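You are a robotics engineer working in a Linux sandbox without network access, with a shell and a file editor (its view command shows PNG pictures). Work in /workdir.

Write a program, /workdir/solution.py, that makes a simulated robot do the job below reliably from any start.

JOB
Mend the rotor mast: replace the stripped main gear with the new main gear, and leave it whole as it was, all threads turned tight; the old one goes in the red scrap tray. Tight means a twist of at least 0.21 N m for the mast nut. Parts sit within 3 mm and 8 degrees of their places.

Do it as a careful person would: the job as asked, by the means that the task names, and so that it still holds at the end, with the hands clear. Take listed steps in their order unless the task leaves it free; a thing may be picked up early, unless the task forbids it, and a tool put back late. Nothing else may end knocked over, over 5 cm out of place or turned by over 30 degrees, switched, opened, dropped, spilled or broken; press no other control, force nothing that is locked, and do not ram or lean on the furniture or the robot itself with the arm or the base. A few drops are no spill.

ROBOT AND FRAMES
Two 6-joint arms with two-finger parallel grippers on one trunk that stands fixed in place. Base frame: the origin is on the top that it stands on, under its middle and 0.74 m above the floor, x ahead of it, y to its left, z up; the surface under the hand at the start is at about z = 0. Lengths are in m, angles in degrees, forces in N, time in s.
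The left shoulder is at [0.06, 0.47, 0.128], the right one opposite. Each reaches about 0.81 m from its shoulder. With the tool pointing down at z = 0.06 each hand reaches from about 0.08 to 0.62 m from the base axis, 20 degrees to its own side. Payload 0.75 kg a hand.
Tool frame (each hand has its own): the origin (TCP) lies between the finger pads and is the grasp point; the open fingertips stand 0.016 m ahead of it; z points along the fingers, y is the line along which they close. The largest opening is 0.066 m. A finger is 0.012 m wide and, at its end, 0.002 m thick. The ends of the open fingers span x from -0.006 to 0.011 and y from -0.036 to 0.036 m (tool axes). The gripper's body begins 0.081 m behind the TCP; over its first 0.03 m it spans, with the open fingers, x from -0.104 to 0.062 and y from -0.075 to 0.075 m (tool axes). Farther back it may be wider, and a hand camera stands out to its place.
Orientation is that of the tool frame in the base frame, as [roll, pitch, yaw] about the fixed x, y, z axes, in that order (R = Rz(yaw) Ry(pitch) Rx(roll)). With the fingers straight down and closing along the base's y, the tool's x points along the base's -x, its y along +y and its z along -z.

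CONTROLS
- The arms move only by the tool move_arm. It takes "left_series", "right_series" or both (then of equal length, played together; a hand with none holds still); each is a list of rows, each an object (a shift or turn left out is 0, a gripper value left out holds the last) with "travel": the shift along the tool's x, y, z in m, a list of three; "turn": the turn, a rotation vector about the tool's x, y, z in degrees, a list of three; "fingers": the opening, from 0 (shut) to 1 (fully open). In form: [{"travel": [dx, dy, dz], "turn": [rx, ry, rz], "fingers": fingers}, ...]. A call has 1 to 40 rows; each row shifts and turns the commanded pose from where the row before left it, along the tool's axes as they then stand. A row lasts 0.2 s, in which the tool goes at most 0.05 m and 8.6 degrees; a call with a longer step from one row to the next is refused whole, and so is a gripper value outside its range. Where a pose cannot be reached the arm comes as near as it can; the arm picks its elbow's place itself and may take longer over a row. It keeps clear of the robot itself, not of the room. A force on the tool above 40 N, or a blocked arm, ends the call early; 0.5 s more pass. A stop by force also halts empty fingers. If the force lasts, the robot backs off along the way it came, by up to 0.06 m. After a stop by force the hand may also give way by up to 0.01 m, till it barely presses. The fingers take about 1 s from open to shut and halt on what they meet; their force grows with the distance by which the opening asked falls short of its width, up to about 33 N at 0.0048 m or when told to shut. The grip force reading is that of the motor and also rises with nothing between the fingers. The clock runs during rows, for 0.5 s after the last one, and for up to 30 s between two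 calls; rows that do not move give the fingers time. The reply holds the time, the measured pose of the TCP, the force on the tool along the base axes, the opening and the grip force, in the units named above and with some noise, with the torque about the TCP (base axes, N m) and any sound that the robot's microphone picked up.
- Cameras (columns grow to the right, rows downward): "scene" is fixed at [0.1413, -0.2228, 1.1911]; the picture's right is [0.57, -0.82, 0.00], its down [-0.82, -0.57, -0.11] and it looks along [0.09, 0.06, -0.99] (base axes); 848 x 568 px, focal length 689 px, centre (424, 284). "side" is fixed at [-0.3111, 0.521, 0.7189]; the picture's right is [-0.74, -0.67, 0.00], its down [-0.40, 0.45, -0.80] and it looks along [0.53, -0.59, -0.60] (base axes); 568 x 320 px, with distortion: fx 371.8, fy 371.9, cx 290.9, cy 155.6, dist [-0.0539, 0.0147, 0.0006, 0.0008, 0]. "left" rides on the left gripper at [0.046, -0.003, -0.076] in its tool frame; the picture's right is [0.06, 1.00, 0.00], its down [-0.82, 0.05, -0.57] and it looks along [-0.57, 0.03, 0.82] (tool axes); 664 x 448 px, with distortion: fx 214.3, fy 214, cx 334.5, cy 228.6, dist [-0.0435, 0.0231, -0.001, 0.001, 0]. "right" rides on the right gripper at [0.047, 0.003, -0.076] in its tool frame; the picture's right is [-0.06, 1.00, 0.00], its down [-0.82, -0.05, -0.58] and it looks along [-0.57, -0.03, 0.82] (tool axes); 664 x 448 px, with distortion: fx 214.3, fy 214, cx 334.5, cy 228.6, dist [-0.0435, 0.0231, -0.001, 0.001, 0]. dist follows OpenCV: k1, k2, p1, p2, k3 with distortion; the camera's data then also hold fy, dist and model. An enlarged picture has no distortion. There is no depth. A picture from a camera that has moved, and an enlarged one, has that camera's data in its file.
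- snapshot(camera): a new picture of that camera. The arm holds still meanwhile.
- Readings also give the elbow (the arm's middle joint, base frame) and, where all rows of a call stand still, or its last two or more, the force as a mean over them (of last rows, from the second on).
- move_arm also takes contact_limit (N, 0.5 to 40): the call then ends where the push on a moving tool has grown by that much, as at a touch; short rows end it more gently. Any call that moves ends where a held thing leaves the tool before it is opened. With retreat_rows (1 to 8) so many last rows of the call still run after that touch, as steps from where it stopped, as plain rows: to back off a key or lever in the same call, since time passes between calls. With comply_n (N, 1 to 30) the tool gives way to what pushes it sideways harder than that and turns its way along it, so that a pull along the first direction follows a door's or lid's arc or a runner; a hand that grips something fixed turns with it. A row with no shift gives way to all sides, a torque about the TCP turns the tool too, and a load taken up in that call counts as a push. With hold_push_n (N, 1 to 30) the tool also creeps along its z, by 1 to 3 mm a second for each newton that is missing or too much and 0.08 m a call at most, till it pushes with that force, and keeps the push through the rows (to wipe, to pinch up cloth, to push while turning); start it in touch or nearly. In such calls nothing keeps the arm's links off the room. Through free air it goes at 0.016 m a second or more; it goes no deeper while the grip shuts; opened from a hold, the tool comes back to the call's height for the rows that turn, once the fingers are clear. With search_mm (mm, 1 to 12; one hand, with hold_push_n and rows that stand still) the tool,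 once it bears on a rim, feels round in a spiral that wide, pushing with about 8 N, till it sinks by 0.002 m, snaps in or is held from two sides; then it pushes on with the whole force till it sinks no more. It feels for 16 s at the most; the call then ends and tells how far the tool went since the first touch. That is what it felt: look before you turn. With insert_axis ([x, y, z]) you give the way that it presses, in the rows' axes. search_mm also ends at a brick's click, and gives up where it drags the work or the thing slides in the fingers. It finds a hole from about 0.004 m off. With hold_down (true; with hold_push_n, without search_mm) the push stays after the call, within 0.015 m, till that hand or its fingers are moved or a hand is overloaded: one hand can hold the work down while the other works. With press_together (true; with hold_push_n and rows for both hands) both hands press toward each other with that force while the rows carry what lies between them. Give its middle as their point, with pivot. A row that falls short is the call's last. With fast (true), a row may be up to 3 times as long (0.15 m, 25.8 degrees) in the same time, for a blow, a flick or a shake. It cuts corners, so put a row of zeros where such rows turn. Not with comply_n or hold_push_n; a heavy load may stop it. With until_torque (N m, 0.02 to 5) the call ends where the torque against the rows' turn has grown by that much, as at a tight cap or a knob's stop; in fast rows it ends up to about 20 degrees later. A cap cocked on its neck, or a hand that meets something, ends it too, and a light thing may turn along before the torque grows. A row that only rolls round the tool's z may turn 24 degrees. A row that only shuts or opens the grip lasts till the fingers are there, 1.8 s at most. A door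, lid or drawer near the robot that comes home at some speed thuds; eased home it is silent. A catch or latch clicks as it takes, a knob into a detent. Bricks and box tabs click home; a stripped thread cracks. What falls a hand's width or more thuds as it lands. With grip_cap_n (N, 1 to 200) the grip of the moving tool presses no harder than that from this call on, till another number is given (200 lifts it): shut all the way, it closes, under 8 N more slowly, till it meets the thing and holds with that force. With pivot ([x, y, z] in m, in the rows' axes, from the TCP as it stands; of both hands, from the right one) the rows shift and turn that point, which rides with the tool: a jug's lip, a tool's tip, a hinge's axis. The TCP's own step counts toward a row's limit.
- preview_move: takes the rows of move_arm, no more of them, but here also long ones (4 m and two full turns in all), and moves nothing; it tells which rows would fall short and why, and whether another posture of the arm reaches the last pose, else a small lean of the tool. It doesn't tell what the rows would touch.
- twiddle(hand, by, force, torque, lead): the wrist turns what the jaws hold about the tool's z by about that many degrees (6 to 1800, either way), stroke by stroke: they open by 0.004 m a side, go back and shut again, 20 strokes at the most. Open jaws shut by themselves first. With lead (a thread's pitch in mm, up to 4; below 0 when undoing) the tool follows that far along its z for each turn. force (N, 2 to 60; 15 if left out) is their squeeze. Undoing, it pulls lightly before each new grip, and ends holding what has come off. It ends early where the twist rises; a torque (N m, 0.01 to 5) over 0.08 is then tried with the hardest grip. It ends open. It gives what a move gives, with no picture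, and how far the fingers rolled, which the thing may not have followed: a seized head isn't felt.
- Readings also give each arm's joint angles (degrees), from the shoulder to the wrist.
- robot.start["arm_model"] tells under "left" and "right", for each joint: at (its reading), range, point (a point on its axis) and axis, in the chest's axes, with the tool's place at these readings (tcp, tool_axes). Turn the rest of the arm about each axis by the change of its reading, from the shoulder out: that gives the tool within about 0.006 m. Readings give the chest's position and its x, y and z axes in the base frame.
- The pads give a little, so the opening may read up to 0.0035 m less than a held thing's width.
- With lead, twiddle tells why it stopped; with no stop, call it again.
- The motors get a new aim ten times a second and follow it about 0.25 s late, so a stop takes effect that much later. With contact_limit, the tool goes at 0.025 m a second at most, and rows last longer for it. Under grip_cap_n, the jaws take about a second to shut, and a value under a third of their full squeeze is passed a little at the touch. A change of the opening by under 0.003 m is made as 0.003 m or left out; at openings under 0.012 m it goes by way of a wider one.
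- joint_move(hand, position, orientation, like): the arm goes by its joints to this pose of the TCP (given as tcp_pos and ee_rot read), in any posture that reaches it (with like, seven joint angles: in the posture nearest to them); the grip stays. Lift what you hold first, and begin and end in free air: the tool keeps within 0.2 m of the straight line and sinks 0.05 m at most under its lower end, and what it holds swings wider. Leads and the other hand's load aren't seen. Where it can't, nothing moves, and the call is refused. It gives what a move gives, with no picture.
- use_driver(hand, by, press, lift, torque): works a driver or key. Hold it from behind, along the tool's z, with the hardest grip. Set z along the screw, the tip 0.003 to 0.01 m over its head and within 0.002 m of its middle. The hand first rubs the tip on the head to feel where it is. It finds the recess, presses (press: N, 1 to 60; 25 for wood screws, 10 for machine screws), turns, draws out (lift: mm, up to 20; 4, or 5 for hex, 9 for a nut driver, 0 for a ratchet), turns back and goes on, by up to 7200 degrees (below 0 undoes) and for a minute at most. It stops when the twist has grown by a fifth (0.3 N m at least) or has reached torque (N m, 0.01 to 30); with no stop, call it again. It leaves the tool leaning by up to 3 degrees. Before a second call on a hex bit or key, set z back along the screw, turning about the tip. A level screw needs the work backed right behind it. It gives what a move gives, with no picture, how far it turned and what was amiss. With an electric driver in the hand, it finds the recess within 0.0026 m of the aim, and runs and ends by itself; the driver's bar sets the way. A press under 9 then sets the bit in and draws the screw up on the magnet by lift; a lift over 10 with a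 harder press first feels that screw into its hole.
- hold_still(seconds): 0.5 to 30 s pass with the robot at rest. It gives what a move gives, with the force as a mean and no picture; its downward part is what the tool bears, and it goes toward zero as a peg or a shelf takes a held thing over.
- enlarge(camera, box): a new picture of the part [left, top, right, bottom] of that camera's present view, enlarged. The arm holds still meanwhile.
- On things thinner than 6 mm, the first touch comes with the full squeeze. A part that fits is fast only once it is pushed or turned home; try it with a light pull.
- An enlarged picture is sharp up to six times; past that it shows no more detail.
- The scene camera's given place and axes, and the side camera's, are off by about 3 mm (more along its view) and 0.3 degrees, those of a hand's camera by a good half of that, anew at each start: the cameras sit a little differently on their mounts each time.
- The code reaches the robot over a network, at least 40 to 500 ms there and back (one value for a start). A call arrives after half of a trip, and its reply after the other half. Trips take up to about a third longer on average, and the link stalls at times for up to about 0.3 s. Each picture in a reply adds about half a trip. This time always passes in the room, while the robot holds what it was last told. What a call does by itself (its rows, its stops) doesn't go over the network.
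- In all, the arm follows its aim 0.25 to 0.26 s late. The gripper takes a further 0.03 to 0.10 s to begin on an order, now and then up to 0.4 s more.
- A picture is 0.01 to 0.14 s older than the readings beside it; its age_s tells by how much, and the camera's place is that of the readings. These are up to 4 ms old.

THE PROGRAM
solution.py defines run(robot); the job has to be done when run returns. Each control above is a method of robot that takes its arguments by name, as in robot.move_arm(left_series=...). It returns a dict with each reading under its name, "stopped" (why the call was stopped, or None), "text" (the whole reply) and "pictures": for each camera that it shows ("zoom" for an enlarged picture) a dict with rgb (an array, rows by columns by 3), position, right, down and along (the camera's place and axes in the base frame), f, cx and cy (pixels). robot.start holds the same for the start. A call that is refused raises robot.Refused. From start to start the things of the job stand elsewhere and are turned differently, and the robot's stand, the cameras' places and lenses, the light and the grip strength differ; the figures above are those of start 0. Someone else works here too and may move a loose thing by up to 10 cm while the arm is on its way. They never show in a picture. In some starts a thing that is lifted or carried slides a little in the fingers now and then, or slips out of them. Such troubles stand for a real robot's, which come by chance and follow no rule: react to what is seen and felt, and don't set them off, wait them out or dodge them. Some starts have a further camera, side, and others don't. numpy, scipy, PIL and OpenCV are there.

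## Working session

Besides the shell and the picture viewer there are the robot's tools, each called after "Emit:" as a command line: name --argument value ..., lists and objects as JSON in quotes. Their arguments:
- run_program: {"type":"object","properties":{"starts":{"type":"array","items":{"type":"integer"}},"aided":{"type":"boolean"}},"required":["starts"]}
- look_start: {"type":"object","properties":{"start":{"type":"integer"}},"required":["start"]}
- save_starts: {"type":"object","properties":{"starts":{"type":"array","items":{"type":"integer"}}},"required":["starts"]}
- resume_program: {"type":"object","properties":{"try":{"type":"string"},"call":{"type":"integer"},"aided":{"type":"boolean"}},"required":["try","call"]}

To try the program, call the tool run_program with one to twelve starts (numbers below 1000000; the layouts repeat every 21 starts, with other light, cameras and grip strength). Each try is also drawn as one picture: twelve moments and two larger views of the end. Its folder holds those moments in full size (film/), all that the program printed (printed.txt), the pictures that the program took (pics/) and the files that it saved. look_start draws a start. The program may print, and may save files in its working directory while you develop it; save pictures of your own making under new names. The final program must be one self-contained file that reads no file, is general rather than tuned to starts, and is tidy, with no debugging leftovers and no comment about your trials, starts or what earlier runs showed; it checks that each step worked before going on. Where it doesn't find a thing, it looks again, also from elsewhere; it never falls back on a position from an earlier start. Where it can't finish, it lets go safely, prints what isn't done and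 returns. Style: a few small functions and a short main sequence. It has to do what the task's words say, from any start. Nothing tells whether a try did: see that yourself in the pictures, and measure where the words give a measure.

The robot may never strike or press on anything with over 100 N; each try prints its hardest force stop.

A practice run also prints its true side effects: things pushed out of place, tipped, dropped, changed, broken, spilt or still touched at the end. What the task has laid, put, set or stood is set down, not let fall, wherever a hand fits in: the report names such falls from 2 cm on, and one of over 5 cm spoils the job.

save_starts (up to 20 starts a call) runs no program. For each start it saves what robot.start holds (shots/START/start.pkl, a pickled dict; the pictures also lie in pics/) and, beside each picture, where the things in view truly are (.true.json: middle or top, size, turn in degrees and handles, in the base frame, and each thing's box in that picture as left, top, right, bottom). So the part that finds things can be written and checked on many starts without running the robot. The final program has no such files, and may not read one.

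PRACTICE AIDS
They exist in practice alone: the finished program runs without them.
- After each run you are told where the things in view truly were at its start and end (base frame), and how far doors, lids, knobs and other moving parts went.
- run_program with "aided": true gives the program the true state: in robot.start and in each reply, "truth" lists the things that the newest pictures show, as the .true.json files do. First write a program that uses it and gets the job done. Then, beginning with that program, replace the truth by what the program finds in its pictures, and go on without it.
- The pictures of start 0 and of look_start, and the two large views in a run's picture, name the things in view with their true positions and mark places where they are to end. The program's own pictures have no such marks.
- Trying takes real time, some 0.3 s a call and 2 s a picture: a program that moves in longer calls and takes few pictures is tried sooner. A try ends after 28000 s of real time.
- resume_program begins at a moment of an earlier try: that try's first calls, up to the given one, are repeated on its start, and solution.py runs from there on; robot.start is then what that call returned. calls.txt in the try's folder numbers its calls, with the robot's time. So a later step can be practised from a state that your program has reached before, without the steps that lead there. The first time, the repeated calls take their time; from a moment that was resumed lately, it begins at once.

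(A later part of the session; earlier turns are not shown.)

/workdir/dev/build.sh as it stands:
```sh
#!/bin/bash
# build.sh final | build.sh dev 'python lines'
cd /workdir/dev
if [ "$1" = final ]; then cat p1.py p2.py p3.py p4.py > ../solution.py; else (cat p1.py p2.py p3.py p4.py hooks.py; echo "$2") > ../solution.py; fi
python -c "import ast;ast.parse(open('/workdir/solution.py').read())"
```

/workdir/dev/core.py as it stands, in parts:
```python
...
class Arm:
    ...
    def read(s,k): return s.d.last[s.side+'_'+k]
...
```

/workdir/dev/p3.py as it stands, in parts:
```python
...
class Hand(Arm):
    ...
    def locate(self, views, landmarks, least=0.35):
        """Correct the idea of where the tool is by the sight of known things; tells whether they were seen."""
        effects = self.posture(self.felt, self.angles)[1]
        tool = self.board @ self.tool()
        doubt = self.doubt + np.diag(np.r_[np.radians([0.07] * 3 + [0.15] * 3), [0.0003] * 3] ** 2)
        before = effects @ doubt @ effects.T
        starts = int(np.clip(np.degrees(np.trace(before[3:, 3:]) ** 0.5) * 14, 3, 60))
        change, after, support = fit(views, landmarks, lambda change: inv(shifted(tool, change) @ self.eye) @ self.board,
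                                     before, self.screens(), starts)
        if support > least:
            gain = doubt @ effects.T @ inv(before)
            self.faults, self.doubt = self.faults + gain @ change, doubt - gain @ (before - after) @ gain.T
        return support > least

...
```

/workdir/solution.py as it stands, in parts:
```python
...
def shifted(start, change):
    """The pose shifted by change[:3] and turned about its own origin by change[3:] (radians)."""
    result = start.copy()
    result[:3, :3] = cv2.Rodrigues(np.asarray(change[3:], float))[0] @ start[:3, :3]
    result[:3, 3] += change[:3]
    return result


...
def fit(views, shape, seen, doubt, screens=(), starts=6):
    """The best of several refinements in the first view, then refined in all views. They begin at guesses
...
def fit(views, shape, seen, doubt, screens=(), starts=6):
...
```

```bash
cd /workdir/runs/025_start16; cat log.txt | cut -c1-170 | grep -v '  move x1'; cd /workdir/dev; ./build.sh final; python -m pyflakes ../solution.py 2>&1 | head; awk 'length>120' ../solution.py
```

```text
==== step 7 fit the new gear at call 212 (0 s, cpu 1)
[215] look True s0.84 shift [ 1.5 -4.4 -0.5] [ 2.7 -3.5 -3.6] at [ 49. 296. 218.]
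[218] look True s0.85 shift [ 1.2 -0.1 -0.9] [ 0.2 -0.  -0. ] at [  3. 121. 220.]
[222] look True s0.93 shift [0.3 0.  0.2] [-0.  -0.   0.2] at [ 30. 229. 141.]
[222] spot new gear True r0.12 c0.51 s0.65 t1.00 [ 30.3 228.9  10.5] y64.5 l1.5 |est-true [0.4 0.3 0.5] ty65.0 tt0
[226] look True s0.89 shift [ 0.2  0.4 -0.2] [0.1 0.  0.1] at [ 34. 228.  73.]
[227] spot new gear True r0.01 c0.33 s0.68 t1.00 [ 30.  229.1   9.2] y63.8 l0.2 |est-true [-0.1  0.1 -0.8] ty65.0 tt0
[234] look True s0.83 shift [0.2 0.  0.3] [-0.1 -0.1 -0. ] at [ 70. 198.  90.]
[235] hold True new gear s0.71 w0.0308 d [-0.2  0.1 -0.9] [ 0.  -0.1 -1.5] part [ 69.8 200.9  59.9] y1.4 l0.1 |est-true [-0.2 -0.1 -0.1] ty1.0 tt0
[237] lower x1 -0.5 part [ 69.7 200.6   9.5] y0.1 l0.2 F[-2.0, 4.1, 17.7]
[246] look True s0.83 shift [-0.4  0.1 -0.3] [ 0.1  0.1 -0.1] at [ -1.  -1. 220.]
[248] look True s0.81 shift [ 0.7  0.1 -0.6] [ 0.  -0.1  0.1] at [  1.  -1. 141.]
[253] look True s0.96 shift [-0.8 -0.2  0.7] [-0.1  0.1 -0.1] at [ 69. 201. 140.]
[253] spot new gear True r0.12 c0.53 s0.67 t1.00 [ 70.3 200.7  10.1] y-0.7 l1.4 |est-true [ 0.4 -0.   0. ] ty0.0 tt0
[257] look True s0.86 shift [1.6 0.7 0.3] [-0.  -0.3  0.2] at [ 71. 207.  69.]
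[258] spot new gear True r0.01 c0.54 s0.69 t1.00 [ 70.3 200.5   9.4] y-0.9 l0.2 |est-true [ 0.3 -0.4 -0.6] ty0.0 tt0
[267] look True s0.66 shift [-1.  -0.3 -0.5] [ 0.   0.2 -0. ] at [ -3.   1. 228.]
[268] hold True new gear s0.67 w0.0308 d [0.9 0.2 0.5] [-0.2  0.   0.1] part [ -2.   -0.3 196.4] y-0.2 l0.6 |est-true [ 0.9 -0.4  0.4] ty0.0 tt1
[271]   move x3 to [ -1.   2. 213.] err [-0.2 -0.2  0.1] [-0.  -0.2 -0.1]
[278] lower x7 0.1 part [-0.2 -1.2 46.1] y-0.2 l0.6 F[-1.3, 0.8, 9.4]
[282] look True s0.45 shift [ 0.3  0.9 -0.4] [ 0.2 -0.1 -0.1] at [  1.   1. 112.]
[283] spot new gear True r0.006 c0.43 s0.65 t1.00 [ 0.5  0.  45.2] y0.1 l0.0 |est-true [ 0.5  0.1 -0.8] ty0.0 tt0
==== step 8 refit the block at call 286 (225 s, cpu 19)
python3.13: No module named pyflakes
        change, after, support = fit(views, landmarks, lambda change: inv(shifted(tool, change) @ self.eye) @ self.board,
    change, _, support = fit(views, thing.shape, lambda change: inv(camera) @ shifted(rough, change), doubt, screens, 16)
```

```bash
cd /workdir/runs; for d in 023_*; do echo $d $(sed -n '/==== step 12/,$p' $d/log.txt | grep roll | tail -9 | head -8 | awk '{printf "%s:%s ", $3,$8}') $(grep -h '==== step 13' $d/log.txt); done; sed -n '/==== step 11/,$p' 023_start13/log.txt | grep -v '  move' | cut -c1-180
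```

```text
023_start12 4:0.18 4:0.21 4:0.20 4:0.10 4:0.26 4:0.29 4:0.34 4:0.41 ==== step 13 at call 473 (1614 s, cpu 75)
023_start13 330:0.02 -331:0.00 330:0.02 -331:-0.03 330:-0.23 4:0.26 4:0.32 4:0.38 ==== step 13 at call 481 (1674 s, cpu 77)
023_start14 -331:0.02 330:0.04 -331:0.02 330:-0.20 4:0.22 4:0.24 4:0.31 4:0.40 ==== step 13 at call 485 (1942 s, cpu 78)
023_start16 330:0.04 -332:-0.00 330:0.05 -331:-0.00 330:-0.14 4:0.27 4:0.33 4:0.37 ==== step 13 at call 671 (2315 s, cpu 104)
023_start18 -332:0.00 330:0.04 -331:-0.03 330:-0.20 4:0.20 4:0.28 4:0.33 4:0.39 ==== step 13 at call 526 (1706 s, cpu 85)
023_start22 -331:-0.00 330:-0.14 4:0.14 4:0.20 4:0.25 4:0.25 4:0.33 4:0.39 ==== step 13 at call 476 (1699 s, cpu 78)
023_start24 330:0.06 -331:0.00 330:-0.16 4:0.17 4:0.25 4:0.24 4:0.35 4:0.38 ==== step 13 at call 502 (1811 s, cpu 80)
023_start25 4:0.15 4:0.23 4:0.21 4:0.22 4:0.25 4:0.30 4:0.37 4:0.43 ==== step 13 at call 486 (1614 s, cpu 79)
023_start28
023_start31 330:0.03 -331:-0.03 330:-0.20 4:0.24 4:0.27 4:0.31 4:0.35 4:0.41 ==== step 13 at call 482 (1660 s, cpu 78)
023_start36 4:0.17 4:0.15 4:0.22 4:0.21 4:0.22 4:0.33 4:0.35 4:0.41 ==== step 13 at call 477 (1580 s, cpu 77)
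023_start50 330:0.07 -331:0.04 330:-0.19 4:0.20 4:0.27 4:0.33 4:0.35 4:0.41 ==== step 13 at call 516 (1754 s, cpu 84)
==== step 11 start the nut at call 392 (1268 s, cpu 69)
[395] look True s0.92 shift [ 0.2 -0.3 -0.4] [-0. -0. -0.] at [ 134. -199.  143.]
[395] spot mast nut True r0.12 c0.57 s0.85 t0.59 [ 135.2 -198.     8.4] y-0.3 l0.1 |est-true [ 0.2  1.  -1.6] ty156.0 tt0
[399] look True s0.73 shift [ 0.1 -0.2 -0.6] [-0.   0.1  0.1] at [ 134. -200.   58.]
[400] spot mast nut True r0.01 c0.93 s0.82 t1.00 [ 134.9 -198.8    9.3] y-0.3 l0.1 |est-true [-0.1  0.2 -0.7] ty156.0 tt0
[410] roll -141 True q6 -164.3 tw 0.01 at [ -0.9   1.1 224.6] w0.0303 F[1.8, 3.9, 1.4]
[412] look True s0.73 shift [-0.1 -0.3  1.1] [-0.  -0.1 -0.1] at [ -0.   1. 218.]
[413] hold True mast nut s0.86 w0.0303 d [ 0.  -0.1 -1.4] [ 0.2  0.1 -0. ] part [ -0.2   1.  199.5] y109.9 l0.1 |est-true [-0.2  0.1 -0.5] ty267.0 tt0
[416] lower x1 -0.2 part [  0.6   0.8 173.8] y109.9 l0.7 F[2.1, 5.7, 12.7]
[417] roll 330 True q6 164.9 tw 0.08 at [ -0.1   0.6 190.4] w0.0298 F[-1.5, 0.7, -0.3]
==== step 12 tighten the nut at call 419 (1366 s, cpu 72)
[421] roll -330 True q6 -164.3 tw 0.01 at [  1.    0.8 190.6] w0.0458 F[2.7, 5.9, 3.0]
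[422] look True s0.62 shift [-0.4  0.4  0.3] [ 0.1  0.  -0.3] at [  1.   1. 191.]
[423] spot mast nut True r0.006 c0.85 s0.82 t1.00 [ -0.6   0.1 173.2] y140.4 l0.0 |est-true [-0.6  0.1  0.2] ty-56.0 tt0
[428] roll 330 True q6 165.4 tw 0.02 at [ -1.    0.1 192.9] w0.0298 F[2.2, 2.2, -0.6]
[430] roll -331 True q6 -164.7 tw 0.01 at [  0.3   0.4 192.8] w0.0458 F[0.9, 1.7, 1.1]
[431] look True s0.62 shift [ 0.  -0.2  0. ] [-0.1 -0.   0.1] at [  0.   0. 193.]
[432] spot mast nut True r0.006 c0.79 s0.74 t1.00 [ -0.9  -0.3 172.2] y140.4 l0.0 |est-true [-0.9 -0.3  0.2] ty-25.0 tt0
[436] roll 330 True q6 165.2 tw 0.04 at [ -0.8  -0.9 190.9] w0.0298 F[1.1, 1.6, 4.9]
[438] roll -331 True q6 -164.1 tw -0.04 at [ -1.   -1.2 190.8] w0.0458 F[-0.6, 0.7, 0.7]
[439] look True s0.64 shift [-0.2  0.3  0.2] [ 0.  -0.1  0.4] at [ -1.  -1. 191.]
[440] spot mast nut True r0.006 c0.79 s0.83 t1.00 [ -0.8   0.  171. ] y140.4 l0.0 |est-true [-0.8  0.  -0. ] ty5.0 tt0
[444] roll 330 True q6 166.1 tw 0.02 at [ -0.9   0.4 190.9] w0.0298 F[0.4, -2.0, 0.0]
[446] roll -332 True q6 -164.6 tw 0.01 at [ -0.8  -0.1 190.7] w0.0458 F[-0.6, -1.2, 1.0]
[447] look True s0.62 shift [ 0.2  0.1 -0.4] [ 0.   0.1 -0.4] at [ -1.  -0. 190.]
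[448] spot mast nut True r0.006 c0.79 s0.78 t1.00 [ -0.9   0.1 169.6] y140.4 l0.0 |est-true [-0.9  0.1 -0.4] ty35.0 tt0
[452] roll 330 True q6 165.9 tw 0.02 at [ -0.5   1.2 187.3] w0.0298 F[0.8, 0.8, 0.1]
[454] roll -331 True q6 -164.3 tw 0.00 at [ -0.    0.1 186.9] w0.0458 F[-0.2, 0.1, 0.8]
[455] look True s0.65 shift [-0.3  0.1  0.2] [ 0. -0.  0.] at [ -0.   0. 187.]
[456] spot mast nut True r0.006 c0.76 s0.82 t1.00 [ -0.7   0.1 168.6] y140.4 l0.1 |est-true [-0.7  0.1  0.6] ty64.0 tt0
[460] roll 330 True q6 165.5 tw 0.02 at [ -0.7   0.5 185.9] w0.0298 F[2.4, 7.0, 9.9]
[462] roll -331 True q6 -164.5 tw -0.03 at [ -1.1  -0.6 185.1] w0.0458 F[1.0, 1.8, 0.8]
[463] look True s0.63 shift [-0.  -0.4 -0. ] [-0. -0.  0.] at [ -1.  -1. 185.]
[464] spot mast nut True r0.006 c0.76 s0.82 t1.00 [ -0.7   0.2 167.4] y140.4 l0.0 |est-true [-0.7  0.2  0.4] ty95.0 tt0
[469] !! stopped in row 10 (right hand): the torque grew by the amount asked; the commanded pose is  [('right', array([ -1.,  -0., 188.]), [0.2745, -0.0822, 0.1845], 0.0298)]
[469] roll 330 False q6 -64.0 tw -0.23 at [ -1.2   0.5 187.6] w0.0298 F[0.1, 0.4, 1.3]
[470] roll 4 True q6 -62.2 tw 0.26 at [ -1.2   0.5 187.6] w0.0298 F[1.9, 3.0, 4.8]
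[471] roll 4 True q6 -58.4 tw 0.32 at [ -1.1   0.5 187.6] w0.0299 F[0.6, -0.6, 0.0]
[472] roll 4 True q6 -54.8 tw 0.38 at [ -1.1   0.5 187.6] w0.0299 F[1.3, 2.4, 1.8]
[476] roll 55 True q6 -0.5 tw 0.03 at [ -1.7   0.4 227.5] w0.0459 F[-2.1, -5.0, -2.1]
[477] look True s0.67 shift [0.1 0.  0.2] [0.1 0.  0.1] at [ -2.   0. 228.]
[478] spot mast nut True r0.006 c0.83 s0.81 t1.00 [ -0.7  -0.1 167.2] y140.4 l0.0 |est-true [-0.7 -0.1  0.2] ty-14.0 tt0
[479] look True s0.65 shift [0.4 0.1 0.1] [ 0.1  0.  -0.1] at [ -1.   1. 228.]
[480] spot rotor head True r0.006 c0.43 s0.70 t0.72 [ -0.3  -0.5 137.8] y-0.2 l0.2 |est-true [-1.3 -0.4  0.3] ty0.0 tt0
==== step 13  at call 481 (1674 s, cpu 77)
```

```bash
cd /workdir/dev; ./build.sh dev 'RESUME=("023_start13",13); VERBOSE=0
def extra(b):
    h=b.right; hover(h,b.nut.place,90); grip_nut(b,100)
    for _ in range(32): h.roll(-3)
    leave_nut(h)
'
```

```text
(no output)
```

Emit:
resume_program --try "023_start13" --call 481 --aided true

```text
start 13: the program ran to its end; ended at 818 s after 44 calls; force stops 0; side effects: none; picture: runs/026_start13/film.png
truly, at the start (base frame, m): main gear middle [0.287, 0.22, 0.024], turned 71.0 degrees; swashplate middle [0.266, -0.08, 0.12], turned -90.0 degrees; rotor head middle [0.27, -0.08, 0.152], turned -90.0 degrees; mast nut middle [0.27, -0.08, 0.174], turned -90.0 degrees; stripped main gear middle [0.27, -0.08, 0.06], turned -90.0 degrees; red scrap tray inside top [0.285, -0.33, 0.014], turned -90.0 degrees; scrap tray middle [0.285, -0.33, 0.023], turned -90.0 degrees; blue tool box lid middle [0.623, 0.355, 0.27], turned to -0.0 degrees (shut 0.0, open 100.0); mast stand middle [0.27, -0.08, 0.093], turned -90.0 degrees; rotor project board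 middle [0.325, -0.08, 0.01], turned -90.0 degrees; rotor leaflet middle [0.58, -0.41, 0.133], turned -88.0 degrees; blue tool box middle [0.631, 0.352, 0.115], turned 65.0 degrees
truly, at the end (base frame, m): main gear middle [0.27, -0.08, 0.06], turned 90.0 degrees; swashplate middle [0.266, -0.08, 0.12], turned -90.0 degrees; rotor head middle [0.27, -0.08, 0.153], turned -90.0 degrees; mast nut middle [0.27, -0.08, 0.174], turned -13.0 degrees; stripped main gear middle [0.289, -0.326, 0.028], turned -90.0 degrees; red scrap tray inside top [0.285, -0.33, 0.014], turned -90.0 degrees; mast stand middle [0.27, -0.08, 0.093], turned -90.0 degrees; rotor project board middle [0.325, -0.08, 0.01], turned -90.0 degrees; scrap tray middle [0.285, -0.33, 0.023], turned -90.0 degrees; blue tool box lid middle [0.623, 0.355, 0.27], turned to -0.0 degrees (shut 0.0, open 100.0); wing project board middle [0.137, -0.1, -0.116], turned -90.0 degrees; blue tool box middle [0.631, 0.352, 0.115], turned 65.0 degrees
truly, parts that move: blue tool box lid turns from 0 (shut) to 100 (open) degrees: -0 at the start, -0 to -0 on the way, -0 at the end
```

```bash
cd /workdir/runs; grep roll 026_start13/log.txt | awk '{printf "q%s:%s ", $6,$8}'; echo; grep -h "spot mast nut" 026_start13/log.txt
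```

```text
q99.7:0.01 q97.3:-0.21 q94.7:-0.36 q91.6:-0.24 q88.7:-0.23 q85.7:-0.22 q82.4:-0.19 q78.9:-0.14 q76.2:-0.16 q73.0:-0.13 q70.0:-0.13 q66.9:-0.11 q63.8:-0.07 q60.6:-0.05 q58.0:-0.03 q54.5:-0.06 q51.4:-0.01 q48.6:-0.05 q45.7:-0.03 q42.7:-0.06 q39.8:-0.06 q36.7:-0.06 q33.6:-0.04 q30.7:-0.04 q27.8:-0.06 q24.4:-0.04 q21.7:-0.05 q18.7:-0.05 q15.9:-0.04 q12.4:-0.03 q9.5:0.00 q6.6:-0.05 q4.0:-0.02 q0.3:0.04 
[486] spot mast nut True r0.006 c0.85 s0.80 t1.00 [  0.   -0.1 166.3] y140.4 l0.0 |est-true [ 0.  -0.1 -0.7] ty-14.0 tt0
```

```bash
cd /workdir/dev; grep '====' ../runs/023_start13/log.txt | head -3; ./build.sh dev 'RESUME=("023_start13",1); LAST=1; VERBOSE=0
def extra(b):
    h=b.right; hover(h,b.nut.place,90); grip_nut(b,100)
    for _ in range(26): h.roll(-3)
    for _ in range(30):
        h.roll(3)
        if h.twist>.5: break
    h.fingers(.046); h.follow([h.relaxed()]); grip_nut(b,100)
    for _ in range(26): h.roll(-3)
    leave_nut(h)
'
```

```text
==== step 0 find the work at call 0 (0 s, cpu 0)
==== step 1 unscrew the nut at call 14 (56 s, cpu 13)
==== step 2 take off the nut at call 72 (280 s, cpu 18)
```

Emit:
resume_program --try "023_start13" --call 14 --aided true

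```text
start 13: the program ran to its end; ended at 114 s after 103 calls; force stops 0; side effects: none; picture: runs/027_start13/film.png
truly, at the start (base frame, m): main gear middle [0.287, 0.22, 0.024], turned 71.0 degrees; swashplate middle [0.266, -0.08, 0.12], turned -90.0 degrees; rotor head middle [0.27, -0.08, 0.152], turned -90.0 degrees; mast nut middle [0.27, -0.08, 0.174], turned -90.0 degrees; stripped main gear middle [0.27, -0.08, 0.06], turned -90.0 degrees; red scrap tray inside top [0.285, -0.33, 0.014], turned -90.0 degrees; scrap tray middle [0.285, -0.33, 0.023], turned -90.0 degrees; blue tool box lid middle [0.623, 0.355, 0.27], turned to -0.0 degrees (shut 0.0, open 100.0); mast stand middle [0.27, -0.08, 0.093], turned -90.0 degrees; rotor project board middle [0.325, -0.08, 0.01], turned -90.0 degrees; rotor leaflet middle [0.58, -0.41, 0.133], turned -88.0 degrees; blue tool box middle [0.631, 0.352, 0.115], turned 65.0 degrees
truly, at the end (base frame, m): main gear middle [0.287, 0.22, 0.024], turned 71.0 degrees; swashplate middle [0.266, -0.08, 0.12], turned -90.0 degrees; rotor head middle [0.27, -0.08, 0.153], turned -90.0 degrees; mast nut middle [0.27, -0.08, 0.174], turned -13.0 degrees; stripped main gear middle [0.27, -0.08, 0.06], turned -90.0 degrees; red scrap tray inside top [0.285, -0.33, 0.014], turned -90.0 degrees; mast stand middle [0.27, -0.08, 0.093], turned -90.0 degrees; rotor project board middle [0.325, -0.08, 0.01], turned -90.0 degrees; scrap tray middle [0.285, -0.33, 0.023], turned -90.0 degrees; blue tool box lid middle [0.623, 0.355, 0.27], turned to -0.0 degrees (shut 0.0, open 100.0); wing project board middle [0.137, -0.1, -0.116], turned -90.0 degrees; blue tool box middle [0.631, 0.352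, 0.115], turned 65.0 degrees
truly, parts that move: blue tool box lid turns from 0 (shut) to 100 (open) degrees: -0 at the start, -0 to -0 on the way, -0 at the end
```

```bash
cd /workdir/runs; grep roll 027_start13/log.txt | awk '{printf "%sq%s:%s ", ($3>0?"+":"-"),$6,$8}'; echo; grep -h -e "spot mast nut" -e '!!' 027_start13/log.txt
```

```text
+q99.1:0.03 -q96.6:-0.21 -q93.4:-0.12 -q90.8:-0.13 -q87.5:-0.12 -q84.3:-0.13 -q81.4:-0.06 -q78.4:-0.10 -q75.7:-0.13 -q72.4:-0.10 -q69.4:-0.07 -q66.6:-0.08 -q63.2:-0.05 -q60.3:-0.04 -q57.3:-0.06 -q54.4:-0.07 -q51.2:-0.04 -q48.3:-0.05 -q45.3:-0.01 -q42.2:-0.03 -q39.1:-0.06 -q36.2:-0.07 -q33.2:-0.05 -q30.3:-0.05 -q27.3:-0.07 -q24.2:-0.03 -q21.2:-0.05 +q23.3:0.04 +q26.5:0.01 +q29.3:0.06 +q32.5:0.06 +q35.4:0.05 +q38.3:0.06 +q41.2:0.05 +q44.5:0.06 +q47.3:0.04 +q50.1:0.08 +q53.4:0.04 +q56.4:0.06 +q59.4:0.06 +q62.1:0.04 +q65.3:0.03 +q68.1:0.06 +q71.0:0.06 +q74.1:0.12 +q77.1:0.13 +q79.9:0.12 +q83.1:0.11 +q86.2:0.15 +q89.0:0.15 +q91.8:0.15 +q94.6:0.20 +q97.7:0.24 +q100.6:0.23 +q104.1:0.17 +q107.0:0.18 +q109.5:0.27 -q100.6:-0.02 -q98.8:-0.23 -q95.6:-0.20 -q92.5:-0.12 -q89.4:-0.13 -q86.4:-0.14 -q83.3:-0.12 -q80.2:-0.13 -q77.0:-0.11 -q74.4:-0.08 -q70.9:-0.06 -q68.2:-0.04 -q64.7:-0.04 -q61.9:-0.02 -q58.9:-0.04 -q56.0:-0.02 -q52.9:-0.06 -q50.0:-0.06 -q47.0:-0.04 -q44.1:-0.04 -q41.0:-0.05 -q38.0:-0.05 -q35.0:-0.02 -q32.1:-0.07 -q29.0:-0.04 -q26.1:-0.04 -q22.8:-0.07 -q0.8:0.01 
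[19] spot mast nut True r0.006 c0.85 s0.81 t1.00 [  0.3   0.1 167.3] y0.0 l0.0 |est-true [0.3 0.1 0.3] ty0.0 tt0
[85] spot mast nut True r0.006 c0.82 s0.81 t1.00 [  0.3  -0.1 167.2] y0.0 l0.0 |est-true [ 0.3 -0.1  0.2] ty-1.0 tt0
```

```bash
cd /workdir/dev; python - <<'E'
p=open('p3.py').read()
old=p[p.index("        change, after, support = fit(views, landmarks"):p.index("        if support > least:")]
new='''        change, after, support = fit(
            views, landmarks, lambda change: inv(shifted(tool, change) @ self.eye) @ self.board,
            before, self.screens(), starts)
'''
p=p.replace(old,new); open('p3.py','w').write(p)
p=open('p4.py').read()
p=p.replace('''    change, _, support = fit(views, thing.shape, lambda change: inv(camera) @ shifted(rough, change), doubt, screens, 16)
''','''    change, _, support = fit(views, thing.shape, lambda change: inv(camera) @ shifted(rough, change),
                             doubt, screens, starts=16)
''')
open('p4.py','w').write(p)
E
./build.sh final; awk 'length>120' ../solution.py; wc ../solution.py; grep -n "open(\|pickle\|truth" ../solution.py; mkdir -p old/v028; cp p?.py old/v028
```

```text
 1106  6073 50265 ../solution.py
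```

Emit:
run_program --starts '[20,43,44,45,47,48,53,57,59,61,70,78]' --aided false

```text
start 20: the program ran to its end; ended at 1061 s after 525 calls; force stops 0; side effects: none; picture: runs/028_start20/film.png
truly, at the start (base frame, m): main gear middle [0.26, 0.219, 0.024], turned -130.0 degrees; bearing block middle [0.27, -0.08, 0.088], turned -90.0 degrees; swashplate middle [0.266, -0.08, 0.12], turned -90.0 degrees; rotor head middle [0.27, -0.08, 0.152], turned -90.0 degrees; mast nut middle [0.27, -0.08, 0.174], turned -90.0 degrees; stripped main gear middle [0.27, -0.08, 0.06], turned -90.0 degrees; red scrap tray inside top [0.285, -0.33, 0.014], turned -90.0 degrees; blue tool box lid middle [0.623, 0.355, 0.27], turned to -0.0 degrees (shut 0.0, open 100.0); mast stand middle [0.27, -0.08, 0.093], turned -90.0 degrees; scrap tray middle [0.285, -0.33, 0.023], turned -90.0 degrees; blue tool box middle [0.63, 0.352, 0.115], turned 65.0 degrees; rotor project board middle [0.325, -0.08, 0.01], turned -90.0 degrees; rotor leaflet middle [0.603, -0.378, 0.133], turned -90.0 degrees
truly, at the end (base frame, m): main gear middle [0.27, -0.081, 0.06], turned -89.0 degrees; bearing block middle [0.269, -0.081, 0.088], turned -87.0 degrees; swashplate middle [0.266, -0.08, 0.12], turned -90.0 degrees; rotor head middle [0.269, -0.08, 0.152], turned -90.0 degrees; mast nut middle [0.27, -0.081, 0.174], turned -147.0 degrees; stripped main gear middle [0.288, -0.33, 0.028], turned -90.0 degrees; red scrap tray inside top [0.285, -0.33, 0.014], turned -90.0 degrees; scrap tray middle [0.285, -0.33, 0.023], turned -90.0 degrees; blue tool box lid middle [0.623, 0.355, 0.27], turned to -0.0 degrees (shut 0.0, open 100.0); rotor leaflet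 middle [0.603, -0.378, 0.133], turned -90.0 degrees; blue tool box middle [0.63, 0.352, 0.115], turned 65.0 degrees
truly, parts that move: blue tool box lid turns from 0 (shut) to 100 (open) degrees: -0 at the start, -0 to -0 on the way, -0 at the end
the swashplate is not between the fingers
the bearing block is not where it was

start 43: the program ran to its end; ended at 751 s after 471 calls; force stops 0; side effects: none; picture: runs/028_start43/film.png
truly, at the start (base frame, m): main gear middle [0.284, 0.22, 0.024], turned 128.0 degrees; swashplate middle [0.266, -0.08, 0.12], turned -90.0 degrees; rotor head middle [0.27, -0.08, 0.152], turned -90.0 degrees; mast nut middle [0.27, -0.08, 0.174], turned -90.0 degrees; stripped main gear middle [0.27, -0.08, 0.06], turned -90.0 degrees; red scrap tray inside top [0.285, -0.33, 0.014], turned -90.0 degrees; blue tool box lid middle [0.623, 0.355, 0.27], turned to -0.0 degrees (shut 0.0, open 100.0); mast stand middle [0.27, -0.08, 0.093], turned -90.0 degrees; scrap tray middle [0.285, -0.33, 0.023], turned -90.0 degrees; rotor project board middle [0.325, -0.08, 0.01], turned -90.0 degrees; blue tool box middle [0.63, 0.352, 0.115], turned 65.0 degrees; rotor leaflet middle [0.568, -0.425, 0.133], turned -90.0 degrees
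truly, at the end (base frame, m): main gear middle [0.271, -0.079, 0.06], turned 91.0 degrees; bearing block middle [0.271, -0.079, 0.088], turned -83.0 degrees; swashplate middle [0.267, -0.079, 0.12], turned -90.0 degrees; rotor head middle [0.271, -0.08, 0.152], turned -90.0 degrees; mast nut middle [0.271, -0.079, 0.174], turned -115.0 degrees; stripped main gear middle [0.289, -0.328, 0.028], turned -91.0 degrees; red scrap tray inside top [0.285, -0.33, 0.014], turned -90.0 degrees; scrap tray middle [0.285, -0.33, 0.023], turned -90.0 degrees; rotor leaflet middle [0.568, -0.425, 0.133], turned -90.0 degrees; blue tool box lid middle [0.623, 0.355, 0.27], turned to -0.0 degrees (shut 0.0, open 100.0); blue tool box middle [0.63, 0.352, 0.115], turned 65.0 degrees; mast stand middle [0.271, -0.079, 0.093], turned -90.0 degrees
truly, parts that move: blue tool box lid turns from 0 (shut) to 100 (open) degrees: -0 at the start, -0 to -0 on the way, -0 at the end

start 44: the program ran to its end; ended at 1100 s after 557 calls; force stops 0; side effects: none; picture: runs/028_start44/film.png
truly, at the start (base frame, m): main gear middle [0.266, 0.19, 0.024], turned -150.0 degrees; bearing block middle [0.27, -0.08, 0.088], turned -90.0 degrees; swashplate middle [0.266, -0.08, 0.12], turned -90.0 degrees; rotor head middle [0.27, -0.08, 0.152], turned -90.0 degrees; mast nut middle [0.27, -0.08, 0.174], turned -90.0 degrees; stripped main gear middle [0.27, -0.08, 0.06], turned -90.0 degrees; red scrap tray inside top [0.285, -0.33, 0.014], turned -90.0 degrees; scrap tray middle [0.285, -0.33, 0.023], turned -90.0 degrees; blue tool box lid middle [0.623, 0.355, 0.27], turned to -0.0 degrees (shut 0.0, open 100.0); mast stand middle [0.27, -0.08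, 0.093], turned -90.0 degrees; rotor project board middle [0.325, -0.08, 0.01], turned -90.0 degrees; rotor leaflet middle [0.603, -0.393, 0.133], turned -90.0 degrees; blue tool box middle [0.63, 0.352, 0.115], turned 65.0 degrees
truly, at the end (base frame, m): main gear middle [0.27, -0.08, 0.06], turned -90.0 degrees; bearing block middle [0.27, -0.08, 0.088], turned -90.0 degrees; swashplate middle [0.266, -0.08, 0.12], turned -90.0 degrees; rotor head middle [0.27, -0.08, 0.152], turned -87.0 degrees; mast nut middle [0.27, -0.08, 0.174], turned -109.0 degrees; stripped main gear middle [0.287, -0.327, 0.028], turned -90.0 degrees; red scrap tray inside top [0.285, -0.33, 0.014], turned -90.0 degrees; scrap tray middle [0.285, -0.33, 0.023], turned -90.0 degrees; blue tool box lid middle [0.623, 0.355, 0.27], turned to -0.0 degrees (shut 0.0, open 100.0); rotor leaflet middle [0.603, -0.393, 0.133], turned -90.0 degrees; blue tool box middle [0.63, 0.352, 0.115], turned 65.0 degrees
truly, parts that move: blue tool box lid turns from 0 (shut) to 100 (open) degrees: -0 at the start, -0 to -0 on the way, -0 at the end
the new gear is not where it was
the new gear is not between the fingers

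start 45: the program ran to its end; ended at 892 s after 500 calls; force stops 0; side effects: none; picture: runs/028_start45/film.png
truly, at the start (base frame, m): main gear middle [0.331, 0.207, 0.024], turned -52.0 degrees; bearing block middle [0.27, -0.08, 0.088], turned -90.0 degrees; swashplate middle [0.266, -0.08, 0.12], turned -90.0 degrees; rotor head middle [0.27, -0.08, 0.152], turned -90.0 degrees; mast nut middle [0.27, -0.08, 0.174], turned -90.0 degrees; stripped main gear middle [0.27, -0.08, 0.06], turned -90.0 degrees; red scrap tray inside top [0.285, -0.33, 0.014], turned -90.0 degrees; scrap tray middle [0.285, -0.33, 0.023], turned -90.0 degrees; mast stand middle [0.27, -0.08, 0.093], turned -90.0 degrees; rotor project board middle [0.325, -0.08, 0.01], turned -90.0 degrees; blue tool box lid middle [0.623, 0.355, 0.27], turned to -0.0 degrees (shut 0.0, open 100.0); blue tool box middle [0.63, 0.352, 0.115], turned 65.0 degrees; rotor leaflet middle [0.584, -0.395, 0.133], turned -88.0 degrees
truly, at the end (base frame, m): main gear middle [0.271, -0.081, 0.06], turned -90.0 degrees; bearing block middle [0.27, -0.08, 0.088], turned -90.0 degrees; swashplate middle [0.266, -0.08, 0.12], turned -90.0 degrees; rotor head middle [0.27, -0.08, 0.152], turned -90.0 degrees; mast nut middle [0.27, -0.08, 0.174], turned -99.0 degrees; stripped main gear middle [0.288, -0.327, 0.028], turned -91.0 degrees; red scrap tray inside top [0.285, -0.33, 0.014], turned -90.0 degrees; scrap tray middle [0.285, -0.33, 0.023], turned -90.0 degrees; rotor leaflet middle [0.584, -0.395, 0.133], turned -88.0 degrees; blue tool box lid middle [0.623, 0.355, 0.27], turned to -0.0 degrees (shut 0.0, open 100.0); blue tool box middle [0.63, 0.352, 0.115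], turned 65.0 degrees; mast stand middle [0.27, -0.08, 0.093], turned -90.0 degrees
truly, parts that move: blue tool box lid turns from 0 (shut) to 100 (open) degrees: -0 at the start, -0 to -0 on the way, -0 at the end
the swashplate is not where it was

start 47: the program ran to its end; ended at 1050 s after 534 calls; force stops 0; side effects: none; picture: runs/028_start47/film.png
truly, at the start (base frame, m): main gear middle [0.321, 0.23, 0.024], turned -158.0 degrees; bearing block middle [0.27, -0.08, 0.088], turned -90.0 degrees; swashplate middle [0.266, -0.08, 0.12], turned -90.0 degrees; rotor head middle [0.27, -0.08, 0.152], turned -90.0 degrees; mast nut middle [0.27, -0.08, 0.174], turned -90.0 degrees; stripped main gear middle [0.27, -0.08, 0.06], turned -90.0 degrees; red scrap tray inside top [0.285, -0.33, 0.014], turned -90.0 degrees; scrap tray middle [0.285, -0.33, 0.023], turned -90.0 degrees; mast stand middle [0.27, -0.08, 0.093], turned -90.0 degrees; rotor project board middle [0.325, -0.08, 0.01], turned -90.0 degrees; blue tool box lid middle [0.623, 0.355, 0.27], turned to -0.0 degrees (shut 0.0, open 100.0); blue tool box middle [0.631, 0.352, 0.115], turned 65.0 degrees; rotor leaflet middle [0.607, -0.39, 0.133], turned -91.0 degrees
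truly, at the end (base frame, m): main gear middle [0.269, -0.081, 0.06], turned -90.0 degrees; bearing block middle [0.269, -0.081, 0.088], turned -90.0 degrees; swashplate middle [0.265, -0.08, 0.12], turned -90.0 degrees; rotor head middle [0.269, -0.081, 0.152], turned -90.0 degrees; mast nut middle [0.27, -0.081, 0.174], turned -89.0 degrees; stripped main gear middle [0.286, -0.329, 0.028], turned -91.0 degrees; red scrap tray inside top [0.285, -0.33, 0.014], turned -90.0 degrees; scrap tray middle [0.285, -0.33, 0.023], turned -90.0 degrees; blue tool box lid middle [0.623, 0.355, 0.27], turned to -0.0 degrees (shut 0.0, open 100.0); rotor leaflet middle [0.607, -0.39, 0.133], turned -91.0 degrees; blue tool box middle [0.631, 0.352, 0.115], turned 65.0 degrees
truly, parts that move: blue tool box lid turns from 0 (shut) to 100 (open) degrees: -0 at the start, -0 to -0 on the way, -0 at the end
the new gear is not where it was

start 48: the program ran to its end; ended at 775 s after 487 calls; force stops 0; side effects: none; picture: runs/028_start48/film.png
truly, at the start (base frame, m): main gear middle [0.25, 0.235, 0.024], turned 139.0 degrees; bearing block middle [0.27, -0.08, 0.088], turned -90.0 degrees; swashplate middle [0.266, -0.08, 0.12], turned -90.0 degrees; rotor head middle [0.27, -0.08, 0.152], turned -90.0 degrees; mast nut middle [0.27, -0.08, 0.174], turned -90.0 degrees; stripped main gear middle [0.27, -0.08, 0.06], turned -90.0 degrees; red scrap tray inside top [0.285, -0.33, 0.014], turned -90.0 degrees; mast stand middle [0.27, -0.08, 0.093], turned -90.0 degrees; blue tool box lid middle [0.623, 0.355, 0.27], turned to -0.0 degrees (shut 0.0, open 100.0); scrap tray middle [0.285, -0.33, 0.023], turned -90.0 degrees; rotor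 project board middle [0.325, -0.08, 0.01], turned -90.0 degrees; blue tool box middle [0.63, 0.352, 0.115], turned 65.0 degrees; rotor leaflet middle [0.591, -0.408, 0.133], turned -95.0 degrees
truly, at the end (base frame, m): main gear middle [0.27, -0.081, 0.06], turned 90.0 degrees; bearing block middle [0.27, -0.08, 0.088], turned -91.0 degrees; swashplate middle [0.266, -0.081, 0.12], turned -90.0 degrees; rotor head middle [0.269, -0.08, 0.152], turned -90.0 degrees; mast nut middle [0.27, -0.081, 0.174], turned -97.0 degrees; stripped main gear middle [0.288, -0.328, 0.028], turned -91.0 degrees; red scrap tray inside top [0.285, -0.33, 0.014], turned -90.0 degrees; scrap tray middle [0.285, -0.33, 0.023], turned -90.0 degrees; blue tool box lid middle [0.623, 0.355, 0.27], turned to -0.0 degrees (shut 0.0, open 100.0); rotor leaflet middle [0.591, -0.408, 0.133], turned -95.0 degrees; blue tool box middle [0.63, 0.352, 0.115], turned 65.0 degrees
truly, parts that move: blue tool box lid turns from 0 (shut) to 100 (open) degrees: -0 at the start, -0 to -0 on the way, -0 at the end
the new gear is not where it was

start 53: the program ran to its end; ended at 871 s after 475 calls; force stops 0; side effects: none; picture: runs/028_start53/film.png
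truly, at the start (base frame, m): main gear middle [0.188, 0.206, 0.023], turned -154.0 degrees; swashplate middle [0.266, -0.08, 0.12], turned -90.0 degrees; rotor head middle [0.27, -0.08, 0.152], turned -90.0 degrees; mast nut middle [0.27, -0.08, 0.174], turned -90.0 degrees; stripped main gear middle [0.27, -0.08, 0.06], turned -90.0 degrees; red scrap tray inside top [0.285, -0.33, 0.014], turned -90.0 degrees; scrap tray middle [0.285, -0.33, 0.023], turned -90.0 degrees; blue tool box lid middle [0.623, 0.355, 0.27], turned to -0.0 degrees (shut 0.0, open 100.0); mast stand middle [0.27, -0.08, 0.093], turned -90.0 degrees; rotor project board middle [0.325, -0.08, 0.01], turned -90.0 degrees; rotor leaflet middle [0.594, -0.408, 0.133], turned -84.0 degrees; blue tool box middle [0.631, 0.352, 0.115], turned 65.0 degrees
truly, at the end (base frame, m): main gear middle [0.27, -0.08, 0.06], turned -90.0 degrees; bearing block middle [0.27, -0.08, 0.088], turned -91.0 degrees; swashplate middle [0.266, -0.08, 0.12], turned -90.0 degrees; rotor head middle [0.27, -0.08, 0.152], turned -90.0 degrees; mast nut middle [0.27, -0.08, 0.174], turned -92.0 degrees; stripped main gear middle [0.288, -0.328, 0.028], turned -90.0 degrees; red scrap tray inside top [0.285, -0.33, 0.014], turned -90.0 degrees; scrap tray middle [0.285, -0.33, 0.023], turned -90.0 degrees; blue tool box lid middle [0.623, 0.355, 0.27], turned to -0.0 degrees (shut 0.0, open 100.0); rotor leaflet middle [0.594, -0.408, 0.133], turned -84.0 degrees; blue tool box middle [0.631, 0.352, 0.115], turned 65.0 degrees
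truly, parts that move: blue tool box lid turns from 0 (shut) to 100 (open) degrees: -0 at the start, -0 to -0 on the way, -0 at the end

start 57: the program ran to its end; ended at 955 s after 477 calls; force stops 0; side effects: none; picture: runs/028_start57/film.png
truly, at the start (base frame, m): main gear middle [0.321, 0.178, 0.024], turned 168.0 degrees; bearing block middle [0.27, -0.03, 0.088], turned -90.0 degrees; swashplate middle [0.266, -0.03, 0.12], turned -90.0 degrees; rotor head middle [0.27, -0.03, 0.152], turned -90.0 degrees; mast nut middle [0.27, -0.03, 0.174], turned -90.0 degrees; stripped main gear middle [0.27, -0.03, 0.06], turned -90.0 degrees; red scrap tray inside top [0.285, -0.28, 0.014], turned -90.0 degrees; blue tool box lid middle [0.623, 0.405, 0.27], turned to -0.0 degrees (shut 0.0, open 100.0); scrap tray middle [0.285, -0.28, 0.023], turned -90.0 degrees; blue tool box middle [0.631, 0.402, 0.115], turned 65.0 degrees; mast stand middle [0.27, -0.03, 0.093], turned -90.0 degrees; rotor project board middle [0.325, -0.03, 0.01], turned -90.0 degrees; rotor leaflet middle [0.567, -0.391, 0.133], turned -90.0 degrees
truly, at the end (base frame, m): main gear middle [0.27, -0.031, 0.06], turned 90.0 degrees; bearing block middle [0.27, -0.03, 0.088], turned -90.0 degrees; swashplate middle [0.266, -0.03, 0.12], turned -90.0 degrees; rotor head middle [0.27, -0.031, 0.152], turned -90.0 degrees; mast nut middle [0.27, -0.031, 0.174], turned -117.0 degrees; stripped main gear middle [0.287, -0.275, 0.028], turned -91.0 degrees; red scrap tray inside top [0.285, -0.28, 0.014], turned -90.0 degrees; scrap tray middle [0.285, -0.28, 0.023], turned -90.0 degrees; rotor leaflet middle [0.567, -0.391, 0.133], turned -90.0 degrees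; blue tool box lid middle [0.623, 0.405, 0.27], turned to -0.0 degrees (shut 0.0, open 100.0); blue tool box middle [0.631, 0.402, 0.115], turned 65.0 degrees
truly, parts that move: blue tool box lid turns from 0 (shut) to 100 (open) degrees: -0 at the start, -0 to -0 on the way, -0 at the end

start 59: the program ran to its end; ended at 813 s after 471 calls; force stops 0; side effects: none; picture: runs/028_start59/film.png
truly, at the start (base frame, m): main gear middle [0.208, 0.071, 0.024], turned -70.0 degrees; bearing block middle [0.27, -0.08, 0.088], turned -90.0 degrees; swashplate middle [0.266, -0.08, 0.12], turned -90.0 degrees; rotor head middle [0.27, -0.08, 0.152], turned -90.0 degrees; mast nut middle [0.27, -0.08, 0.174], turned -90.0 degrees; stripped main gear middle [0.27, -0.08, 0.06], turned -90.0 degrees; red scrap tray inside top [0.285, -0.33, 0.014], turned -90.0 degrees; blue tool box lid middle [0.623, 0.355, 0.27], turned to -0.0 degrees (shut 0.0, open 100.0); scrap tray middle [0.285, -0.33, 0.023], turned -90.0 degrees; blue tool box middle [0.63, 0.352, 0.115], turned 65.0 degrees; rotor leaflet middle [0.594, -0.39, 0.133], turned -95.0 degrees; mast stand middle [0.27, -0.08, 0.093], turned -90.0 degrees; rotor project board middle [0.325, -0.08, 0.01], turned -90.0 degrees
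truly, at the end (base frame, m): main gear middle [0.27, -0.081, 0.06], turned -90.0 degrees; bearing block middle [0.27, -0.081, 0.088], turned -102.0 degrees; swashplate middle [0.266, -0.081, 0.12], turned -90.0 degrees; rotor head middle [0.27, -0.081, 0.152], turned -90.0 degrees; mast nut middle [0.27, -0.08, 0.174], turned -91.0 degrees; stripped main gear middle [0.286, -0.326, 0.028], turned -90.0 degrees; red scrap tray inside top [0.285, -0.33, 0.014], turned -90.0 degrees; scrap tray middle [0.285, -0.33, 0.023], turned -90.0 degrees; blue tool box lid middle [0.623, 0.355, 0.27], turned to -0.0 degrees (shut 0.0, open 100.0); rotor leaflet middle [0.594, -0.39, 0.133], turned -95.0 degrees; blue tool box middle [0.63, 0.352, 0.115], turned 65.0 degrees
truly, parts that move: blue tool box lid turns from 0 (shut) to 100 (open) degrees: -0 at the start, -0 to -0 on the way, -0 at the end

start 61: the program ran to its end; ended at 862 s after 528 calls; force stops 0; side effects: none; picture: runs/028_start61/film.png
truly, at the start (base frame, m): main gear middle [0.186, 0.215, 0.023], turned 94.0 degrees; bearing block middle [0.27, -0.08, 0.088], turned -90.0 degrees; swashplate middle [0.266, -0.08, 0.12], turned -90.0 degrees; rotor head middle [0.27, -0.08, 0.152], turned -90.0 degrees; mast nut middle [0.27, -0.08, 0.174], turned -90.0 degrees; stripped main gear middle [0.27, -0.08, 0.06], turned -90.0 degrees; red scrap tray inside top [0.285, -0.33, 0.014], turned -90.0 degrees; blue tool box lid middle [0.623, 0.355, 0.27], turned to -0.0 degrees (shut 0.0, open 100.0); scrap tray middle [0.285, -0.33, 0.023], turned -90.0 degrees; blue tool box middle [0.631, 0.352, 0.115], turned 65.0 degrees; mast stand middle [0.27, -0.08, 0.093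], turned -90.0 degrees; rotor project board middle [0.325, -0.08, 0.01], turned -90.0 degrees; rotor leaflet middle [0.598, -0.389, 0.133], turned -92.0 degrees
truly, at the end (base frame, m): main gear middle [0.27, -0.08, 0.06], turned 90.0 degrees; bearing block middle [0.27, -0.08, 0.088], turned -91.0 degrees; swashplate middle [0.266, -0.08, 0.12], turned -90.0 degrees; rotor head middle [0.27, -0.079, 0.152], turned -90.0 degrees; mast nut middle [0.27, -0.08, 0.174], turned -137.0 degrees; stripped main gear middle [0.287, -0.323, 0.028], turned -91.0 degrees; red scrap tray inside top [0.285, -0.33, 0.014], turned -90.0 degrees; scrap tray middle [0.285, -0.33, 0.023], turned -90.0 degrees; blue tool box lid middle [0.623, 0.355, 0.27], turned to -0.0 degrees (shut 0.0, open 100.0); rotor leaflet middle [0.598, -0.389, 0.133], turned -92.0 degrees; blue tool box middle [0.631, 0.352, 0.115], turned 65.0 degrees
truly, parts that move: blue tool box lid turns from 0 (shut) to 100 (open) degrees: -0 at the start, -0 to -0 on the way, -0 at the end
the new gear is not where it was

start 70: the program ran to its end; ended at 840 s after 501 calls; force stops 0; side effects: none; picture: runs/028_start70/film.png
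truly, at the start (base frame, m): main gear middle [0.188, 0.172, 0.023], turned 89.0 degrees; bearing block middle [0.27, -0.08, 0.088], turned -90.0 degrees; swashplate middle [0.266, -0.08, 0.12], turned -90.0 degrees; rotor head middle [0.27, -0.08, 0.152], turned -90.0 degrees; mast nut middle [0.27, -0.08, 0.174], turned -90.0 degrees; stripped main gear middle [0.27, -0.08, 0.06], turned -90.0 degrees; red scrap tray inside top [0.285, -0.33, 0.014], turned -90.0 degrees; blue tool box lid middle [0.623, 0.355, 0.27], turned to -0.0 degrees (shut 0.0, open 100.0); scrap tray middle [0.285, -0.33, 0.023], turned -90.0 degrees; blue tool box middle [0.63, 0.352, 0.115], turned 65.0 degrees; mast stand middle [0.27, -0.08, 0.093], turned -90.0 degrees; rotor project board middle [0.325, -0.08, 0.01], turned -90.0 degrees; rotor leaflet middle [0.597, -0.406, 0.133], turned -92.0 degrees
truly, at the end (base frame, m): main gear middle [0.271, -0.081, 0.06], turned 90.0 degrees; bearing block middle [0.271, -0.08, 0.088], turned -90.0 degrees; swashplate middle [0.266, -0.081, 0.12], turned -90.0 degrees; rotor head middle [0.27, -0.081, 0.152], turned -90.0 degrees; mast nut middle [0.27, -0.08, 0.174], turned -131.0 degrees; stripped main gear middle [0.289, -0.326, 0.028], turned -92.0 degrees; red scrap tray inside top [0.285, -0.33, 0.014], turned -90.0 degrees; scrap tray middle [0.285, -0.33, 0.023], turned -90.0 degrees; blue tool box lid middle [0.623, 0.355, 0.27], turned to -0.0 degrees (shut 0.0, open 100.0); rotor leaflet middle [0.597, -0.406, 0.133], turned -92.0 degrees; blue tool box middle [0.63, 0.352, 0.115], turned 65.0 degrees; mast stand middle [0.27, -0.08, 0.093], turned -90.0 degrees
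truly, parts that move: blue tool box lid turns from 0 (shut) to 100 (open) degrees: -0 at the start, -0 to -0 on the way, -0 at the end
the new gear is not where it was
the new gear is not where it was

start 78: the program ran to its end; ended at 848 s after 469 calls; force stops 0; side effects: none; picture: runs/028_start78/film.png
truly, at the start (base frame, m): main gear middle [0.321, 0.178, 0.024], turned 168.0 degrees; bearing block middle [0.27, -0.03, 0.088], turned -90.0 degrees; swashplate middle [0.266, -0.03, 0.12], turned -90.0 degrees; rotor head middle [0.27, -0.03, 0.152], turned -90.0 degrees; mast nut middle [0.27, -0.03, 0.174], turned -90.0 degrees; stripped main gear middle [0.27, -0.03, 0.06], turned -90.0 degrees; red scrap tray inside top [0.285, -0.28, 0.014], turned -90.0 degrees; scrap tray middle [0.285, -0.28, 0.023], turned -90.0 degrees; mast stand middle [0.27, -0.03, 0.093], turned -90.0 degrees; rotor project board middle [0.325, -0.03, 0.01], turned -90.0 degrees; rotor leaflet middle [0.567, -0.391, 0.133], turned -90.0 degrees
truly, at the end (base frame, m): main gear middle [0.27, -0.031, 0.06], turned 90.0 degrees; bearing block middle [0.269, -0.031, 0.088], turned -90.0 degrees; swashplate middle [0.266, -0.031, 0.12], turned -90.0 degrees; rotor head middle [0.27, -0.031, 0.152], turned -91.0 degrees; mast nut middle [0.27, -0.03, 0.174], turned -91.0 degrees; stripped main gear middle [0.288, -0.276, 0.028], turned -90.0 degrees; red scrap tray inside top [0.285, -0.28, 0.014], turned -90.0 degrees; scrap tray middle [0.285, -0.28, 0.023], turned -90.0 degrees; rotor leaflet middle [0.567, -0.391, 0.133], turned -90.0 degrees; blue tool box lid middle [0.623, 0.405, 0.27], turned to -0.0 degrees (shut 0.0, open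 100.0); blue tool box middle [0.631, 0.402, 0.115], turned 65.0 degrees
truly, parts that move: blue tool box lid turns from 0 (shut) to 100 (open) degrees: -0 at the start, -0 to -0 on the way, -0 at the end
```

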